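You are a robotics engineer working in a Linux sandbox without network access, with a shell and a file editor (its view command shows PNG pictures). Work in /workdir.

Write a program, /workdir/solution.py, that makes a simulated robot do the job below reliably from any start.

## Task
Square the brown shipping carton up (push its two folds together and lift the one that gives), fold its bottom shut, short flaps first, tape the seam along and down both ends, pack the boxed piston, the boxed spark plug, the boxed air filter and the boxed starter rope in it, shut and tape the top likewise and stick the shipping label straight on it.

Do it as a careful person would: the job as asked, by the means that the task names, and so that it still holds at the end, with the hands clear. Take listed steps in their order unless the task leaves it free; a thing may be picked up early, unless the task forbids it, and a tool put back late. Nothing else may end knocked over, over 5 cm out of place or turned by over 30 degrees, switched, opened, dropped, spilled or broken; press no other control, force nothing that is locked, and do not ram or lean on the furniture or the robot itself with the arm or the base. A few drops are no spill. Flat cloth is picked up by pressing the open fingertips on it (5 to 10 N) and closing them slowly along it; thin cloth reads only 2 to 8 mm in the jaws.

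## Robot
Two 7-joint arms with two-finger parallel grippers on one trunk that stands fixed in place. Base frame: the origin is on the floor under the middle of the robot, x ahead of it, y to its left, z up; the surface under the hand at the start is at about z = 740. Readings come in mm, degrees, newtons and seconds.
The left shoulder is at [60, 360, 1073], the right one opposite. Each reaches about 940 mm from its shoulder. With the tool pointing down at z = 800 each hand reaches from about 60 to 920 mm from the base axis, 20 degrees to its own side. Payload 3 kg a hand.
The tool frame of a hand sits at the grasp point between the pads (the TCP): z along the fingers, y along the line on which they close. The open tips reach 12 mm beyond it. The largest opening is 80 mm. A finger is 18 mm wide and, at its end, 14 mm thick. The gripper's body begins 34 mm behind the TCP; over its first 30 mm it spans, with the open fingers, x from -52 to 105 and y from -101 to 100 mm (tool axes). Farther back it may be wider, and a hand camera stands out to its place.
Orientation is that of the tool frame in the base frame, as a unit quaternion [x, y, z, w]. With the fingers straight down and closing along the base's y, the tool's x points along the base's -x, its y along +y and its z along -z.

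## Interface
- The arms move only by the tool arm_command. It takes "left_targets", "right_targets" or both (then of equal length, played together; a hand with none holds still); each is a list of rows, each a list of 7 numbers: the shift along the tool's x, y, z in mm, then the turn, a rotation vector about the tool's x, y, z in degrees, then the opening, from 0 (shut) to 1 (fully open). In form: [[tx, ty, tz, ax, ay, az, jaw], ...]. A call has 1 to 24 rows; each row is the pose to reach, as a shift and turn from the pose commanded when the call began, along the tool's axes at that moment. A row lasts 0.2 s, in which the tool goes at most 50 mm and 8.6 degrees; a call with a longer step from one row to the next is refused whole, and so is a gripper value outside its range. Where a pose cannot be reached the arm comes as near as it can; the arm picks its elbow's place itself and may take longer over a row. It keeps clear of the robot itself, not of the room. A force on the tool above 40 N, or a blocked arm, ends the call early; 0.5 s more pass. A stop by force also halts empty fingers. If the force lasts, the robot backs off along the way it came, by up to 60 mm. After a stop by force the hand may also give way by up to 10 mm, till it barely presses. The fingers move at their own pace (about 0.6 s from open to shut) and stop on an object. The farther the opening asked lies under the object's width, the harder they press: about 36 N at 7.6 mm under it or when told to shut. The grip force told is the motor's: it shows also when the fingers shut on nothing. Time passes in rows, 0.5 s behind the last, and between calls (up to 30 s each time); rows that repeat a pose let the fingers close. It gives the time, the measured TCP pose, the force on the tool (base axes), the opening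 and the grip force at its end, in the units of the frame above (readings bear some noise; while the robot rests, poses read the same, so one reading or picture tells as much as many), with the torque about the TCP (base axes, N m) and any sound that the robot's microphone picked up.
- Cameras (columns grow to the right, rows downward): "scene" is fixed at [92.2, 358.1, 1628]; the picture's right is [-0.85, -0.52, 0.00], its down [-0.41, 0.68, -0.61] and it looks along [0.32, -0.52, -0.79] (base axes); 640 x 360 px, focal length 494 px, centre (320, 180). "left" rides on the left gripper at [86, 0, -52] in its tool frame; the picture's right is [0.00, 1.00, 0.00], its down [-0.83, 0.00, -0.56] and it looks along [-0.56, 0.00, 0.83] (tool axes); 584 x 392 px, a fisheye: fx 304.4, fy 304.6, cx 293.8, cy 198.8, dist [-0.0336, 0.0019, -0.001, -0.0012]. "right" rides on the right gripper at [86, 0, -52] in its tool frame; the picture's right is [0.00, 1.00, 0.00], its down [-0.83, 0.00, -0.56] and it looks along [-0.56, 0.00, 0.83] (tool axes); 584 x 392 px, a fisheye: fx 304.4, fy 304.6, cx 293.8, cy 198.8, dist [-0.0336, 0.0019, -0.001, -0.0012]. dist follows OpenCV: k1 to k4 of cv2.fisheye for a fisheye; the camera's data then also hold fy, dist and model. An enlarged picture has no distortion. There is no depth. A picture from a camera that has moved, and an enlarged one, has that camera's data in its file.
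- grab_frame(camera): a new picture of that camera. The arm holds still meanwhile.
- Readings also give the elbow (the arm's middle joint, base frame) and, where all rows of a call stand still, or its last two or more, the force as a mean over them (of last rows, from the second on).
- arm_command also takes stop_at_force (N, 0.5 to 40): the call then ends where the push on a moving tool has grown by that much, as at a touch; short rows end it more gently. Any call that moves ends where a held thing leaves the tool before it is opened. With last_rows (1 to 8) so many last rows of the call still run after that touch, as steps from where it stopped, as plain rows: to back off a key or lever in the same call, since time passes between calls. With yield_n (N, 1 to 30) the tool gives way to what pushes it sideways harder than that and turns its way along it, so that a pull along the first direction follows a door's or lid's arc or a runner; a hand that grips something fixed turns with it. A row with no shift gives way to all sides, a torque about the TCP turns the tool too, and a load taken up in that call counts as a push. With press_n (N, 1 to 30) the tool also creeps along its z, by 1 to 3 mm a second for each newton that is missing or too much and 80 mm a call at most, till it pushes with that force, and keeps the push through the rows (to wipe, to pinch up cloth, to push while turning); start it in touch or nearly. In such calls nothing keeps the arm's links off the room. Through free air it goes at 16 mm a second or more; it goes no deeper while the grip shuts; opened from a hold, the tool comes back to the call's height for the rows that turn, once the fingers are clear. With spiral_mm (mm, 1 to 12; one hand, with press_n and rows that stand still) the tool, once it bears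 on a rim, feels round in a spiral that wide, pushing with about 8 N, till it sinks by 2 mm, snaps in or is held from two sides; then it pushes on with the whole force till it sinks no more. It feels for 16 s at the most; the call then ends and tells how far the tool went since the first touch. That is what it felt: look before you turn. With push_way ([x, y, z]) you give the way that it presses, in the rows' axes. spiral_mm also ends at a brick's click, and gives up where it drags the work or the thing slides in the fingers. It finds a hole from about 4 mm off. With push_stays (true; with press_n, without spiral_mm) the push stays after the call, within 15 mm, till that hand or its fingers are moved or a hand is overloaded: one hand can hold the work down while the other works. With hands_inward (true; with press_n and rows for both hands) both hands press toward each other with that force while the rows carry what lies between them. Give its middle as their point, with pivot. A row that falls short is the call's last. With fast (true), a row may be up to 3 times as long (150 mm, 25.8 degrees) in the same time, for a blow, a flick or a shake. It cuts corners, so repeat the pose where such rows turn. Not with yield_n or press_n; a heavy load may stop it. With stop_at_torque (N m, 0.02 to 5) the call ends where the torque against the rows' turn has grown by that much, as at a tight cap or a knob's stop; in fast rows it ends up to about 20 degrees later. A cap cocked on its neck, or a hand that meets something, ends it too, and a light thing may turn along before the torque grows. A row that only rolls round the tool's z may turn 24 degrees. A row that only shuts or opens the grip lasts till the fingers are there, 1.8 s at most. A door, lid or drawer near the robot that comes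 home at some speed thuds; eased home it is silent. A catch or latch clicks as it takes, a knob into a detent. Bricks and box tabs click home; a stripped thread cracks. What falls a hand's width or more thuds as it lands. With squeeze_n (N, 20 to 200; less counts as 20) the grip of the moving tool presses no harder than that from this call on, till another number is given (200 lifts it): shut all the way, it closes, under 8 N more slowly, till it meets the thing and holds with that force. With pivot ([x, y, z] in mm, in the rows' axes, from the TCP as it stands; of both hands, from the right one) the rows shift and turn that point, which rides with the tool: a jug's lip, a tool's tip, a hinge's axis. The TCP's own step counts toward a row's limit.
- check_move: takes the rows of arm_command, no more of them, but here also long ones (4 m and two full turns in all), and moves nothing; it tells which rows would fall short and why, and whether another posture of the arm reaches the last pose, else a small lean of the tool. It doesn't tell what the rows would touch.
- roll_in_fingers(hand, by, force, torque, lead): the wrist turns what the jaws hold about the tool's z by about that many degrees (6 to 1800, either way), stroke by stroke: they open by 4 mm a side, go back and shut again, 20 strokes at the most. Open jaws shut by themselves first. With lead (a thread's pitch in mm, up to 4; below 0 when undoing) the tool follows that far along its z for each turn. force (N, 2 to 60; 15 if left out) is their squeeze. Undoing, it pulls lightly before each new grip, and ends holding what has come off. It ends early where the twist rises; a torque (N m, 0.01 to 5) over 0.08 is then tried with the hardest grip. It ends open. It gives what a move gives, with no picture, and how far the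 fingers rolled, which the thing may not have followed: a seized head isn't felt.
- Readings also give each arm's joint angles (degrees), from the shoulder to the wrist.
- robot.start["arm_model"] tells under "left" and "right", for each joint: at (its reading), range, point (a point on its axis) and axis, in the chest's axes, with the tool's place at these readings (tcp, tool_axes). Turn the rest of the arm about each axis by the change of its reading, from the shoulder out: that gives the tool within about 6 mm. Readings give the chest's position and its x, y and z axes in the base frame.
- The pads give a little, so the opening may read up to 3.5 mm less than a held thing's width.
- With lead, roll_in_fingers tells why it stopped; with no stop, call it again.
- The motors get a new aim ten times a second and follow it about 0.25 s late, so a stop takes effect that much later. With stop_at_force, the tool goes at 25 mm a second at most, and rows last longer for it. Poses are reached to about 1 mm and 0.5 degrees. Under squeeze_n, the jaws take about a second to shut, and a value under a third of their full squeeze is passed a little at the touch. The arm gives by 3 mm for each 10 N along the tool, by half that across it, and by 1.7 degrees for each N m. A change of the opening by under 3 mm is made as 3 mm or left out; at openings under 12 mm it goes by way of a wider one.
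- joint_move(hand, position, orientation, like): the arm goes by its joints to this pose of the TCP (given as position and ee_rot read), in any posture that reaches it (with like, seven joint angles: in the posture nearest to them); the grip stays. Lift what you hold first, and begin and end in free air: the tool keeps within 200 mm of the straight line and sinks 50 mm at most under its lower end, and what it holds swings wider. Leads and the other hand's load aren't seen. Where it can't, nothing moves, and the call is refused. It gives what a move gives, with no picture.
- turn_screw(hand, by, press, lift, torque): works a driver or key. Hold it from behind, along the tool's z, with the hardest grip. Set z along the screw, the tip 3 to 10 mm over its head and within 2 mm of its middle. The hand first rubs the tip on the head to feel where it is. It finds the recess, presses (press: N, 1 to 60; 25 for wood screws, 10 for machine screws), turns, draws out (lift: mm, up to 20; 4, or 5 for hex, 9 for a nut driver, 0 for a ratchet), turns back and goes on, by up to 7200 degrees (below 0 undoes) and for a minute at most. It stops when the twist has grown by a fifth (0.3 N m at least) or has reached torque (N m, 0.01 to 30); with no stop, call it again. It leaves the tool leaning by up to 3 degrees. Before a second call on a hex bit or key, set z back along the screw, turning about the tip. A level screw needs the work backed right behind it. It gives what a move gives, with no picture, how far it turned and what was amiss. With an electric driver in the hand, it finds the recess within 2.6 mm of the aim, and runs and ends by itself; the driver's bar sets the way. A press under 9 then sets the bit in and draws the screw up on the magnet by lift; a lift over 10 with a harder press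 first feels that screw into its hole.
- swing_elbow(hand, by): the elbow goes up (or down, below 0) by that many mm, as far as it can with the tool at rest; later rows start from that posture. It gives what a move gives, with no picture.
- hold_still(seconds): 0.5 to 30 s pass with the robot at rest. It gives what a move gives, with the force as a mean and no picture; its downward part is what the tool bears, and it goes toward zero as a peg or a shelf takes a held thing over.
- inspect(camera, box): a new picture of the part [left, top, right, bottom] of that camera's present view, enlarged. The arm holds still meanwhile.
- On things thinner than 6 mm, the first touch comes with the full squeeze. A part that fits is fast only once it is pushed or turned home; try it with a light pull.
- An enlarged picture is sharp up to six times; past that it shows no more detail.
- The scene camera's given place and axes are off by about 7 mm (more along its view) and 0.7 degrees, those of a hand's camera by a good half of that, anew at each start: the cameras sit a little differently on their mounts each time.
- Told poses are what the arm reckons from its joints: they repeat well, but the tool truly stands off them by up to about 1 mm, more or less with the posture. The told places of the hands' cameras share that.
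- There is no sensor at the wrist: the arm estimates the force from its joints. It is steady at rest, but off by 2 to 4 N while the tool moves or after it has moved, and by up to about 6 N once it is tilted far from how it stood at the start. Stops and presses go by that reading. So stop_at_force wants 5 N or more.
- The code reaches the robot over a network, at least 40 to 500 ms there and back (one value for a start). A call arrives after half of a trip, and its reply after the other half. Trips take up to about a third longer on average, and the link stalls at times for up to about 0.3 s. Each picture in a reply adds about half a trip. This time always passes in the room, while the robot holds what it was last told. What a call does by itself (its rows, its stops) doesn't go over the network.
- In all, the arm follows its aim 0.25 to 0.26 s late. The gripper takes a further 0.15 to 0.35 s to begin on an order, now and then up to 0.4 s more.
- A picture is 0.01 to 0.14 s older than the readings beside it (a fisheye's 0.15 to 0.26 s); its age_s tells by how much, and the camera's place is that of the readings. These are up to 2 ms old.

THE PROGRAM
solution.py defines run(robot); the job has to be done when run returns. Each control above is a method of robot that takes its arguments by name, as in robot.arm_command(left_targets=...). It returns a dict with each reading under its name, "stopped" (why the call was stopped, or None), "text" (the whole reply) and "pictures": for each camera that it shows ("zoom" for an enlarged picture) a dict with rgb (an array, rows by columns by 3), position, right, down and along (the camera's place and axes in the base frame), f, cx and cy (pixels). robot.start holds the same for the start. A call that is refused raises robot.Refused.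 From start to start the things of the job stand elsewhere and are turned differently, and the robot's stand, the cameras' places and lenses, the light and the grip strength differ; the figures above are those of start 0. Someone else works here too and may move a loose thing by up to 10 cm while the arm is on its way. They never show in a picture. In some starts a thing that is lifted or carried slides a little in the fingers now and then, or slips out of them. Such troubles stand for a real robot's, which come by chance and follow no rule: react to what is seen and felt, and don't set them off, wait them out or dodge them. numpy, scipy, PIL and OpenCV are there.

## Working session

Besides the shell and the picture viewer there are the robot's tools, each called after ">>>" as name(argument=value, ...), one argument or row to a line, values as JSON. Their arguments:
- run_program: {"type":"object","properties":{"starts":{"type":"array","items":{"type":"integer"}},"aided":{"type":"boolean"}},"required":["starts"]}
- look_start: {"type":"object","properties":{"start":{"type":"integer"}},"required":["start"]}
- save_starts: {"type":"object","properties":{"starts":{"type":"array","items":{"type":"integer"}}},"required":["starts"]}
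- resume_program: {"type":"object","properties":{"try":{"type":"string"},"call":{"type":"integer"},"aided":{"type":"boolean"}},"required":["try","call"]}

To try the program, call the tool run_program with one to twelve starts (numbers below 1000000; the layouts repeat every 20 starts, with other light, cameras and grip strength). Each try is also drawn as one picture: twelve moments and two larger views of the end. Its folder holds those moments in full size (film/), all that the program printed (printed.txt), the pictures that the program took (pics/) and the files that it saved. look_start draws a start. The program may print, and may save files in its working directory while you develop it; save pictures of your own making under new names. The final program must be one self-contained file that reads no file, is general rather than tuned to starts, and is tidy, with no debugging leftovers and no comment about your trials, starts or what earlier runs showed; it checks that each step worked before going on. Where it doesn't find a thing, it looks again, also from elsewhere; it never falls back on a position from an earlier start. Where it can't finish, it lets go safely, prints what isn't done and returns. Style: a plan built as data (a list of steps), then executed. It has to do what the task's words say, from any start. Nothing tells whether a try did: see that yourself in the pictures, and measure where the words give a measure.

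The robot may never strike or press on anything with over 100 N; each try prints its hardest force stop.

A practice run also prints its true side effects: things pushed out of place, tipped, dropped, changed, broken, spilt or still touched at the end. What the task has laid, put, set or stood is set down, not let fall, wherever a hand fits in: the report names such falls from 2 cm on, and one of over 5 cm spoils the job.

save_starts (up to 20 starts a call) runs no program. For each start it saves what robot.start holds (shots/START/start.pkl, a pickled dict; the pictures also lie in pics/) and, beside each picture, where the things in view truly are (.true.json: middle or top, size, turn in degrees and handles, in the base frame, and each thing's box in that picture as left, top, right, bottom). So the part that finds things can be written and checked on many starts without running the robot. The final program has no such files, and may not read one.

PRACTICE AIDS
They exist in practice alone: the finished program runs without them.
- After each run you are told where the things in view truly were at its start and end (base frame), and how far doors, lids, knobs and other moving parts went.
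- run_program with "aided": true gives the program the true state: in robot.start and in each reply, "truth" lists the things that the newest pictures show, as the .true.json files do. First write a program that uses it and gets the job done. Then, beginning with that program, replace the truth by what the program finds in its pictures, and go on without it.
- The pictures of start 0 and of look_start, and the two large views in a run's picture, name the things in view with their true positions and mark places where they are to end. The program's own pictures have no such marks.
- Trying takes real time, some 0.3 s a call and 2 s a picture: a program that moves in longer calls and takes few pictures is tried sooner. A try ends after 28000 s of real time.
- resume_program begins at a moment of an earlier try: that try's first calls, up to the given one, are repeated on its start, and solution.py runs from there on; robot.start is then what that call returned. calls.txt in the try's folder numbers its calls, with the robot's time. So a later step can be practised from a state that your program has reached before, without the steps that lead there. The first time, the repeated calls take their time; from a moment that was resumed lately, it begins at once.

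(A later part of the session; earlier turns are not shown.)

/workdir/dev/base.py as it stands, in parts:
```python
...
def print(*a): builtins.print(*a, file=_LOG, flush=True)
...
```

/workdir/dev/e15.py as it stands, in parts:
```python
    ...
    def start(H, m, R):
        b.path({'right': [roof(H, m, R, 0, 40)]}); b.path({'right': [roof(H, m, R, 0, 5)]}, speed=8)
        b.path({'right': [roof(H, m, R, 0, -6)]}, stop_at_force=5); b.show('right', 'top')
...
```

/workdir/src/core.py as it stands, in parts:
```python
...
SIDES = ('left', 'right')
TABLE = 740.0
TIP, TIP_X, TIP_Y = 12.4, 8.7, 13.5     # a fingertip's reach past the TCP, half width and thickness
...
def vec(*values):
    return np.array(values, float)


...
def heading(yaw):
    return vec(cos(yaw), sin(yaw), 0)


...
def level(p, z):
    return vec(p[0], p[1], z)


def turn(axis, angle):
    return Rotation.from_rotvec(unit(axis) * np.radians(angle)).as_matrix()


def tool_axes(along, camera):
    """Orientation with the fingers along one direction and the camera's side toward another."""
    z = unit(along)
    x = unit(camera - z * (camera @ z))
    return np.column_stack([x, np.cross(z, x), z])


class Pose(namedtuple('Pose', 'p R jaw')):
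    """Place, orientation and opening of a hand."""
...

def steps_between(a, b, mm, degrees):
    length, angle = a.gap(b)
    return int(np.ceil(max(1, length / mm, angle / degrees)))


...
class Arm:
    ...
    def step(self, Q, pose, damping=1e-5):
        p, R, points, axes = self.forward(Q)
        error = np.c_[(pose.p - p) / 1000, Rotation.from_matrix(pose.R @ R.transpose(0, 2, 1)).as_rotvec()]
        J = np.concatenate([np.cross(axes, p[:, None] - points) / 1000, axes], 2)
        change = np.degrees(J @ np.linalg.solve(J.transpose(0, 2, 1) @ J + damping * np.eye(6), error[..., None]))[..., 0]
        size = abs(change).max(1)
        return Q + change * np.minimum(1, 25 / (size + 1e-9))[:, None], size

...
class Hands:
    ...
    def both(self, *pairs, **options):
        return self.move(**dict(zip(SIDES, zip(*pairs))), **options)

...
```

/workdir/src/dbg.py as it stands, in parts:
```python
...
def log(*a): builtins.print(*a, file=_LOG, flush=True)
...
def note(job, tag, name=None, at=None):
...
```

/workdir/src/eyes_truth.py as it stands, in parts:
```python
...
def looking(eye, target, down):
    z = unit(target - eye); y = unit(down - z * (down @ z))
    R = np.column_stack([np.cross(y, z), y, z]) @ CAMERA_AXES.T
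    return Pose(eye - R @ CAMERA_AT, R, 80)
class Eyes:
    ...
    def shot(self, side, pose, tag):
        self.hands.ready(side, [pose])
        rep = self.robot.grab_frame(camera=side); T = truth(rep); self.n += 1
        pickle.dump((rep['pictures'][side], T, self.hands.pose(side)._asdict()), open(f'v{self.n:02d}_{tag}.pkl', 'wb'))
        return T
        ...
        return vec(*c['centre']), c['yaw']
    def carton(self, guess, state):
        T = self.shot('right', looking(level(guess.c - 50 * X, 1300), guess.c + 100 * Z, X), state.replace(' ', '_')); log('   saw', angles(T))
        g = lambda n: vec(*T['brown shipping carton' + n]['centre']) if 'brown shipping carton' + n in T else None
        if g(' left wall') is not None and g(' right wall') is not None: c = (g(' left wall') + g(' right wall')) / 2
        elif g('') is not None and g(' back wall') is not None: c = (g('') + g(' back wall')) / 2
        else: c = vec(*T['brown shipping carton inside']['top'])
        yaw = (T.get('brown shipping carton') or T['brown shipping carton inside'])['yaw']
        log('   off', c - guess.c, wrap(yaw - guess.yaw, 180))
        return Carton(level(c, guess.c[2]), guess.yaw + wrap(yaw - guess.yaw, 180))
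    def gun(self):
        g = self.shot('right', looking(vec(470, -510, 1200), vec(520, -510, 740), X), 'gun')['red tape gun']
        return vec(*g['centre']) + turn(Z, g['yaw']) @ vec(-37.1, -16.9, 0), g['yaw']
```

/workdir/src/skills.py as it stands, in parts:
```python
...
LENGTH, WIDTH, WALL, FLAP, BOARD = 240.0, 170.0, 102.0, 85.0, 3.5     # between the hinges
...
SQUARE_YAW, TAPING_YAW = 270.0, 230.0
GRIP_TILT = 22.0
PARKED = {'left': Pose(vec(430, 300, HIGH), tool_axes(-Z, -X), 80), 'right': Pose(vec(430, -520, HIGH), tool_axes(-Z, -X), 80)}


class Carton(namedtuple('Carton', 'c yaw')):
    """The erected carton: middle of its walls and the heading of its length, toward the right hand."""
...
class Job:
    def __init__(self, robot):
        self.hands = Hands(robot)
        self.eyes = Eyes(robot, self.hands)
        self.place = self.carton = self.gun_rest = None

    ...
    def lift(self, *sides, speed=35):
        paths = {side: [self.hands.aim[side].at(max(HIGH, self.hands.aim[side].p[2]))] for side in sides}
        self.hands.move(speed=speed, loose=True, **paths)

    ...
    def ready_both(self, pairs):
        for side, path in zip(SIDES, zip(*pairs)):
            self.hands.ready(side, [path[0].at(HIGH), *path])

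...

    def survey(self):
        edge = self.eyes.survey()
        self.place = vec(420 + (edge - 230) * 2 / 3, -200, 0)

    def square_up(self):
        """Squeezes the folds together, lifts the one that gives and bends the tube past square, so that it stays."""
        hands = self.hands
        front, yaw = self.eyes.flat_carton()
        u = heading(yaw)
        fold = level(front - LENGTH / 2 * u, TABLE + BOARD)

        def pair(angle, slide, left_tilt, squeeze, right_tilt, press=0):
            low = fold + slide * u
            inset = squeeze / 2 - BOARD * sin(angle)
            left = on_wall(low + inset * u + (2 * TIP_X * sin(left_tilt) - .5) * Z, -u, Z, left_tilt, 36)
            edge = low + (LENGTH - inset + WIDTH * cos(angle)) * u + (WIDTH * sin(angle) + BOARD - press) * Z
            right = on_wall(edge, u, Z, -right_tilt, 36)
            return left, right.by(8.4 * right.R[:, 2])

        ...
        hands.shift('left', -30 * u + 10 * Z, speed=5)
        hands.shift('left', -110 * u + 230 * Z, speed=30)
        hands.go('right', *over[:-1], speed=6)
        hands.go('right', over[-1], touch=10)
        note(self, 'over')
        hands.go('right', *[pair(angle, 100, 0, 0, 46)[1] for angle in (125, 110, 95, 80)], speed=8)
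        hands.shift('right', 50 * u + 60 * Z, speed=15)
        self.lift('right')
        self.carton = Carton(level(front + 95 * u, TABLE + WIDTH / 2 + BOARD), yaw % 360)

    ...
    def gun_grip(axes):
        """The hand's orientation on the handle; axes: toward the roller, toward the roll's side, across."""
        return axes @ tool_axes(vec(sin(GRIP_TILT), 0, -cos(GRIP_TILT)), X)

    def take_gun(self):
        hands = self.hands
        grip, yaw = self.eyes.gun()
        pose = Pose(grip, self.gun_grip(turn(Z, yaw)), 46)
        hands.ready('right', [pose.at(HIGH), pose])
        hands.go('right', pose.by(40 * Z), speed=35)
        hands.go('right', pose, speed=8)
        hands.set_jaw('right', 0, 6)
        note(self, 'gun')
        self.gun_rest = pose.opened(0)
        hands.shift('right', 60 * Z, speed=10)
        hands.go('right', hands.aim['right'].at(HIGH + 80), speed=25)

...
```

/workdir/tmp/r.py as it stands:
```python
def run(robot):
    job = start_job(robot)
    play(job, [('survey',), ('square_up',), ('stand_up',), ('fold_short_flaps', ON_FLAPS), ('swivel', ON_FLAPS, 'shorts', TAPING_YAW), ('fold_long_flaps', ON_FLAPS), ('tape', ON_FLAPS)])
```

View /workdir/tmp/a.png

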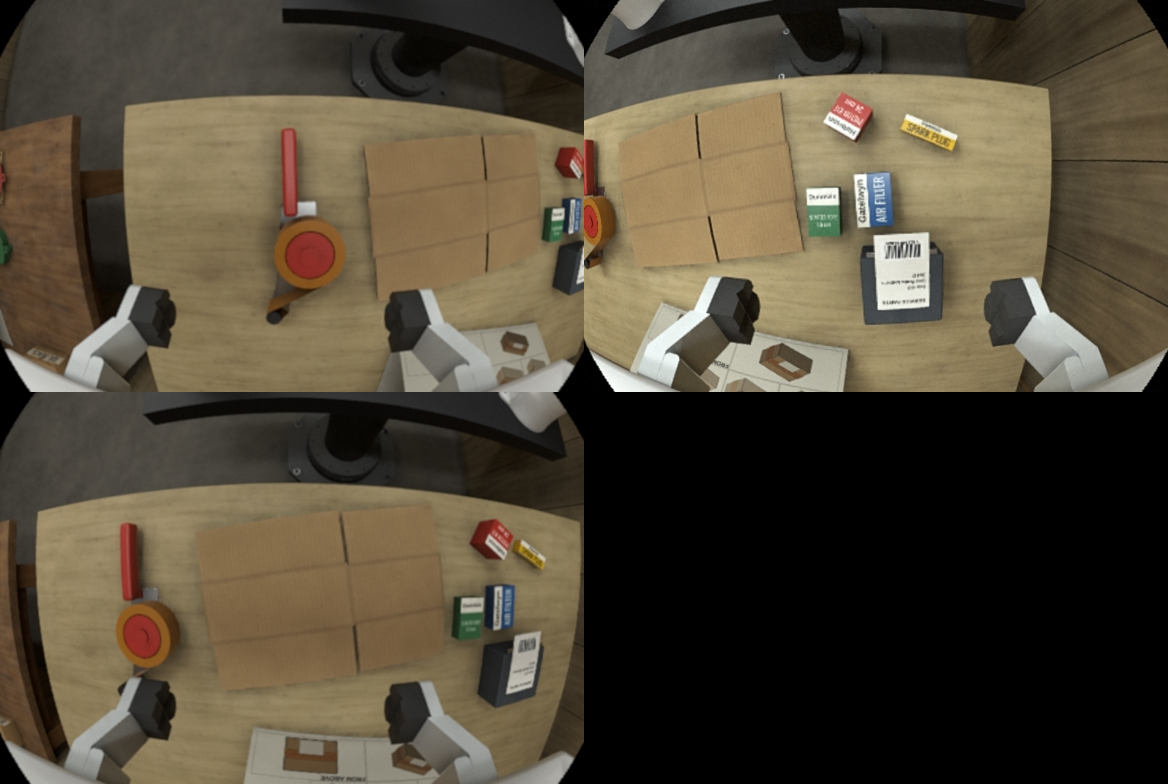

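```bash
cd /workdir; python3 - <<'E'
import re
s=open('src/core.py').read()
s=s.replace('''def steps_between(''','''class Thing(namedtuple('Thing', 'c yaw size')):
    """An upright box: its middle, the heading of its length, and its size."""

    @property
    def axes(self):
        return turn(Z, self.yaw)

    def part(self, offset, size):
        return Thing(self.c + self.axes @ offset, self.yaw, size)

    def outline(self):
        k = np.linspace(-.5, .5, 9)
        rim = np.array([(a, b, .5) for a in k for b in k if .5 in (abs(a), abs(b))])
        return self.c + rim * self.size @ self.axes.T

    def clearance(self, points):
        """The least level distance to those points that are higher than the box's bottom."""
        local = (points - self.c) @ self.axes
        return np.min((abs(local[:, :2]) - self.size[:2] / 2).max(1), initial=99, where=local[:, 2] > -self.size[2] / 2)


def steps_between(''')
open('src/core.py','w').write(s)
s=open('src/skills.py').read()
s=s.replace('''        edge = self.eyes.survey()
        self.place = vec(420 + (edge - 230) * 2 / 3, -200, 0)
''','''        self.edge, self.things = self.eyes.survey()
        self.place = vec(420 + (self.edge - 230) * 2 / 3, -200, 0)

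    def room_for_squaring(self, flat):
        """The nearest place for the flat carton where the hands fit beside both folds."""
        gun = self.things['gun']
        points = np.vstack([thing.outline() for name, thing in self.things.items() if name != 'gun']
                           + [gun.part(*part).outline() for part in GUN_PARTS])
        hand_spaces = [(vec(-225, 0, 50), vec(40, 70, 100)), (vec(220, 0, 50), vec(30, 70, 100)),
                       (vec(-225, 0, 90), vec(40, 210, 100)), (vec(-270, 0, 90), vec(140, 40, 100))]
        farthest = max(flat.outline()[:, 0].max(), self.edge + 385)

        def between(goal, k):
            return Thing(flat.c + k * (goal.c - flat.c), flat.yaw + k * (goal.yaw - flat.yaw), flat.size)

        def merit(goal):
            room = min(goal.part(*space).clearance(points) for space in hand_spaces)
            way = [between(goal, k) for k in (.25, .5, .75, 1)]
            rubbing = max(min(8, flat.clearance(points)) - min(step.clearance(points) for step in way),
                          max(step.outline()[:, 0].max() for step in way) - farthest, self.edge + 115 - goal.c[0], 0)
            moved = np.linalg.norm(goal.c - flat.c) + 2 * abs(goal.yaw - flat.yaw)
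            return min(room, 15) - 3 * rubbing - .05 * moved - 4 * (moved > 0) - .5 * max(0, abs(goal.yaw - SQUARE_YAW) - 20)

        yaws = {flat.yaw, *(yaw for yaw in SQUARE_YAW + np.arange(-20, 21, 10))}
        return max((Thing(flat.c + vec(x, y, 0), yaw, flat.size) for x in range(-100, 61, 20) for y in range(-90, 91, 15) for yaw in yaws), key=merit)

    def make_room(self):
        """Slides the flat carton under the fingertips to where it can be squared."""
        hands = self.hands
        flat = self.eyes.flat_carton()
        goal = self.room_for_squaring(flat)
        log('   slide', flat.c, flat.yaw, goal.c - flat.c, goal.yaw)
        if np.allclose(goal.c, flat.c) and goal.yaw == flat.yaw:
            return

        def pair(k, height):
            c, u = flat.c + k * (goal.c - flat.c), heading(flat.yaw + k * (goal.yaw - flat.yaw))
            return [Pose(level(c + l * u, TABLE + height + TIP), tool_axes(-Z, np.sign(l) * u), 36) for l in (-95, 135)]

        self.ready_both([pair(k, 10) for k in (0, .5, 1)])
        hands.both(pair(0, 40), speed=35)
        hands.both(pair(0, 16), speed=8)
        hands.both(pair(0, 5), speed=2)
        note(self, 'pressed')
        hands.both(*[pair(k, 5) for k in np.linspace(.2, 1, 5)], speed=6, spin=2)
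        note(self, 'slid')
        hands.both(pair(1, 20), speed=5)
        self.lift(*SIDES)
''')
s=s.replace('''        front, yaw = self.eyes.flat_carton()
        u = heading(yaw)
        fold = level(front - LENGTH / 2 * u, TABLE + BOARD)
''','''        flat = self.eyes.flat_carton()
        u = heading(flat.yaw)
        fold = level(flat.c - (LENGTH + WIDTH) / 2 * u, TABLE + BOARD)
''')
s=s.replace("Carton(level(front + 95 * u, TABLE + WIDTH / 2 + BOARD), yaw % 360)","Carton(level(flat.c + 10 * u, TABLE + WIDTH / 2 + BOARD), flat.yaw)")
s=s.replace("GRIP_TILT = 22.0\n","GRIP_TILT = 22.0\nGUN_PARTS = [(vec(-52, 0, 0), vec(130, 22, 28)), (vec(103, 19, 0), vec(174, 126, 52))]\n")
s=s.replace("self.place = self.carton = self.gun_rest = None","self.edge = self.things = self.place = self.carton = self.gun_rest = None")
s=s.replace('''        grip, yaw = self.eyes.gun()
        pose = Pose(grip, self.gun_grip(turn(Z, yaw)), 46)''','''        gun = self.eyes.gun()
        pose = Pose(gun.c, self.gun_grip(gun.axes), 46)''')
open('src/skills.py','w').write(s)
s=open('src/eyes_truth.py').read()
a=s.index("    def survey(self):"); b=s.index("    def carton(self")
s=s[:a]+'''    def thing(self, t):
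        if t['name'] == 'red tape gun': return Thing(vec(*t['centre']) + turn(Z, t['yaw']) @ vec(-37.1, -16.9, 0), t['yaw'], vec(0, 0, 0))
        return Thing(vec(*t['centre']), t['yaw'], vec(*t['size']))
    def survey(self):
        T = self.shot('right', looking(vec(430, -450, 1260), vec(560, -450, 740), X), 'survey')
        T.update(self.shot('left', looking(vec(450, 200, 1260), vec(580, 200, 740), X), 'survey'))
        log('  ', [(k, t['centre'], t['yaw'], t['size']) for k, t in T.items() if 'carton' not in k])
        return T['red tape gun']['centre'][0] - 214, {k.split()[-1]: self.thing(t) for k, t in T.items() if 'carton' not in k and 'leaflet' not in k}
    def flat_carton(self):
        T = self.shot('right', looking(vec(430, -200, 1260), vec(560, -200, 740), X), 'flat'); c = T['brown shipping carton']
        log('   flat', c['centre'], c['yaw'])
        return Thing(level(vec(*c['centre']) + 85 * heading(c['yaw']), TABLE + 5), c['yaw'] % 360, vec(410, 272, 10))
'''+s[b:]
s=s[:s.index("    def gun(self)")]+'''    def gun(self):
        return self.thing(self.shot('right', looking(vec(470, -490, 1200), vec(550, -490, 740), X), 'gun')['red tape gun'])
'''
open('src/eyes_truth.py','w').write(s)
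s=open('tmp/r.py').read().replace("('square_up',)","('make_room',), ('square_up',)")
open('tmp/r.py','w').write(s)
E
src/mk eyes_truth.py tmp/r.py
```

```text
ok
```

>>> run_program(
  starts=[3],
  aided=true,
)

```text
start 3: the program ran to its end; ended at 8 s after 6 calls; force stops 0; side effects: none; picture: runs/029_start3/film.png
truly, at the start (base frame, mm): brown shipping carton middle [505.0, -54.0, 742.0], turned -82.0 degrees; boxed piston middle [410.0, 161.0, 768.0], turned -121.0 degrees; brown shipping carton inside top [461.0, -61.0, 828.0], turned -82.0 degrees; boxed spark plug middle [430.0, 283.0, 753.0], turned 68.0 degrees; boxed air filter middle [533.0, 198.0, 757.0], turned -176.0 degrees; boxed starter rope middle [553.0, 120.0, 755.0], turned 91.0 degrees; shipping label middle [633.0, 239.0, 815.0], turned -87.0 degrees; brown shipping carton back top flap middle [623.0, -209.0, 752.0], turned to 0.0 degrees (shut 90.0, open 0.0); brown shipping carton back wall middle [530.0, -222.0, 752.0], turned to 178.0 degrees (shut 90.0, open 0.0); label feeder middle [659.0, 240.0, 777.0], turned -87.0 degrees; brown shipping carton front top flap middle [598.0, -41.0, 742.0], turned to 0.0 degrees (shut 90.0, open 0.0); brown shipping carton back bottom flap middle [437.0, -236.0, 752.0], turned to 0.0 degrees (shut 90.0, open 0.0); brown shipping carton left top flap middle [589.0, -7.0, 749.0], turned to 0.0 degrees (shut 90.0, open 0.0); brown shipping carton left wall middle [500.0, -19.0, 749.0], turned to 2.0 degrees (shut 90.0, open 0.0); brown shipping carton front bottom flap middle [413.0, -68.0, 742.0], turned to 0.0 degrees (shut 90.0, open 0.0); brown shipping carton left bottom flap middle [411.0, -32.0, 749.0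], turned to 0.0 degrees (shut 90.0, open 0.0)
truly, at the end (base frame, mm): brown shipping carton middle [505.0, -54.0, 742.0], turned -82.0 degrees; boxed piston middle [410.0, 161.0, 768.0], turned -121.0 degrees; brown shipping carton inside top [461.0, -61.0, 828.0], turned -82.0 degrees; boxed spark plug middle [430.0, 283.0, 753.0], turned 68.0 degrees; boxed air filter middle [533.0, 198.0, 757.0], turned -176.0 degrees; boxed starter rope middle [553.0, 120.0, 755.0], turned 91.0 degrees; shipping label middle [633.0, 239.0, 815.0], turned -87.0 degrees; brown shipping carton back wall middle [530.0, -222.0, 752.0], turned to 178.0 degrees (shut 90.0, open 0.0); label feeder middle [659.0, 240.0, 777.0], turned -87.0 degrees; brown shipping carton back bottom flap middle [437.0, -236.0, 752.0], turned to 0.0 degrees (shut 90.0, open 0.0); brown shipping carton back top flap middle [623.0, -209.0, 752.0], turned to 0.0 degrees (shut 90.0, open 0.0)
truly, parts that move: brown shipping carton back top flap turns from 90 (shut) to 0 (open) degrees: 0 at the start, 0 to 0 on the way, 0 at the end; brown shipping carton back wall turns from 90 (shut) to 0 (open) degrees: 178 at the start, 178 to 178 on the way, 178 at the end; brown shipping carton front top flap turns from 90 (shut) to 0 (open) degrees: 0 at the start, 0 to 0 on the way, 0 at the end; brown shipping carton back bottom flap turns from 90 (shut) to 0 (open) degrees: 0 at the start, 0 to 0 on the way, 0 at the end; brown shipping carton left top flap turns from 90 (shut) to 0 (open) degrees: 0 at the start, 0 to 0 on the way, 0 at the end; brown shipping carton left wall turns from 90 (shut) to 0 (open) degrees: 2 at the start, 2 to 2 on the way, 2 at the end; brown shipping carton front bottom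 flap turns from 90 (shut) to 0 (open) degrees: 0 at the start, 0 to 0 on the way, 0 at the end; brown shipping carton left bottom flap turns from 90 (shut) to 0 (open) degrees: 0 at the start, 0 to 0 on the way, 0 at the end
```

```bash
cd /workdir; dev/lg 90 220
```

```text
runs/029_start3
== survey (call +0)
   [('boxed piston', [410.0, 161.0, 768.0], -121.0, [52.0, 52.0, 56.0]), ('boxed spark plug', [430.0, 283.0, 753.0], 68.0, [86.0, 26.0, 26.0]), ('boxed air filter', [533.0, 198.0, 757.0], -176.0, [80.0, 54.0, 34.0]), ('b
== make_room (call +4)
   flat [505.0, -54.0, 742.0] -82.0
   slide [ 516.8 -138.2  745. ] 278.0 [-40. -30.   0.] 270.0
Traceback (most recent call last):
  File "solution.py", line 333, in play
    try: getattr(job, name)(*args)
         ~~~~~~~~~~~~~~~~~~^^^^^^^
  File "solution.py", line 473, in make_room
    self.ready_both([pair(k, 10) for k in (0, .5, 1)])
    ~~~~~~~~~~~~~~~^^^^^^^^^^^^^^^^^^^^^^^^^^^^^^^^^^^
  File "solution.py", line 425, in ready_both
    self.hands.ready(side, [path[0].at(HIGH), *path])
    ~~~~~~~~~~~~~~~~^^^^^^^^^^^^^^^^^^^^^^^^^^^^^^^^^
  File "solution.py", line 274, in ready
    raise Trouble(f'the {side} arm has no posture for this')
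<run_path>.Trouble: the left arm has no posture for this
```

```bash
cd /workdir; grep -o "'red tape gun[^)]*)" runs/029_start3/log.txt; grep -o "'[a-z ]*leaflet[^)]*)" runs/029_start3/log.txt; grep -o "'label feeder[^)]*)" runs/029_start3/log.txt; cut -c1-300 dev/model.py | head; cat dev/coll.py | head -80; python3 -c "
import pickle;s=pickle.load(open('shots/3/start.pkl','rb'));print(list(s))"
```

```text
'red tape gun', [544.0, -456.0, 769.0], 2.0, [307.0, 125.0, 58.0])
'label feeder', [659.0, 240.0, 777.0], -87.0, [120.0, 118.0, 75.0])
MODEL = {'arm_model': {'left': {'at': [4.18, -2.44, 1.28, 119.73, 0.06, 62.67, 5.47], 'range': [[-164.0, 164.0], [-99.0, 99.0], [-164.0, 164.0], [6.0, 174.0], [-164.0, 164.0], [-33.0, 179.0], [-209.0, 119.0]], 'point': [[60.0, 360.0, 0.0], [60.0, 360.0, 0.0], [46.6, 361.0, 315.7], [128.7, 353.1, 319
import os; os.chdir('/workdir/tmp')
for f in ('base','model','plan','lib2'): exec(open(f'/workdir/dev/{f}.py').read())
from builtins import print
def spheres(arm, Q):
    p,R,P,W = arm.forward(Q); S=[]
    def line(a,b,r,n): S.extend((a+(b-a)*k, r) for k in np.linspace(0,1,n))
    line(P[:,1],P[:,2],68,6); line(P[:,3]-40*W[:,3],P[:,3]+40*W[:,3],60,2)
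    f0=P[:,4]-384*W[:,4]; line(f0,P[:,4],60,8); line(P[:,4]-45*W[:,5],P[:,4]+45*W[:,5],55,2)
    T=lambda *v: p+R@A(*v)
    line(T(0,0,-245),T(0,0,-125),50,4); line(T(0,-72,-68),T(0,72,-68),34,5)
    S+= [(T(96,0,-65),24),(T(60,0,-80),20),(T(-40,0,-64),22),(T(0,25,-15),22),(T(0,-25,-15),22)]
    return np.stack([s[0] for s in S],1), np.array([s[1] for s in S],float)
def gunballs(c,t,psi):
    gx=-(Z*cs(psi)+t*sn(psi)); gy=-t*cs(psi)+Z*sn(psi)
    L=[(0,0,28),(-40,5,28),(-106,60,58),(-170,32,18),(-210,32,18),(-250,32,18),(-285,32,18)]
    return np.array([c+a*gx+b*gy for a,b,r in L]), np.array([r for a,b,r in L],float)
def mast(S,r): return (np.hypot(S[...,0],S[...,1])-r-40).min(-1)
def starts(arm, pose, n=200):
    Q = np.random.default_rng(0).uniform([-120,-60,-120,50,-160,10,-200],[120,70,120,165,160,170,110],(n,7))
    for i in range(30):
        Q,big,P = arm.step(Q,*pose[:2],1e-2 if i<15 else 1e-5); Q=np.clip(Q,arm.lo,arm.hi)
    return Q[big<.1]
def trace(arm,Q,poses):
    out=[Q]; worst=np.full(len(Q),99.)
    for a,b in zip(poses,poses[1:]):
        Q,w,_=arm.follow(Q,[a,b]); out.append(Q); worst=np.minimum(worst,w)
    return np.stack(out,1),worst
def gap(Sa,ra,Sb,rb):
    return (np.linalg.norm(Sa[:,None,:,None]-Sb[None,:,None],axis=-1)-ra[:,None]-rb).min((2,3))
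RA,LA=Arm(MODEL,'right'),Arm(MODEL,'left')
['stopped', 'text', 'time', 'left_position', 'left_ee_rot', 'left_wrist_force', 'left_torque', 'left_gripper_width', 'left_finger_force', 'left_joint angles', 'left_elbow', 'right_position', 'right_ee_rot', 'right_wrist_force', 'right_torque', 'right_gripper_width', 'right_finger_force', 'right_joint angles', 'right_elbow', 'chest position', 'chest axes', 'pictures', 'arm_model']
```

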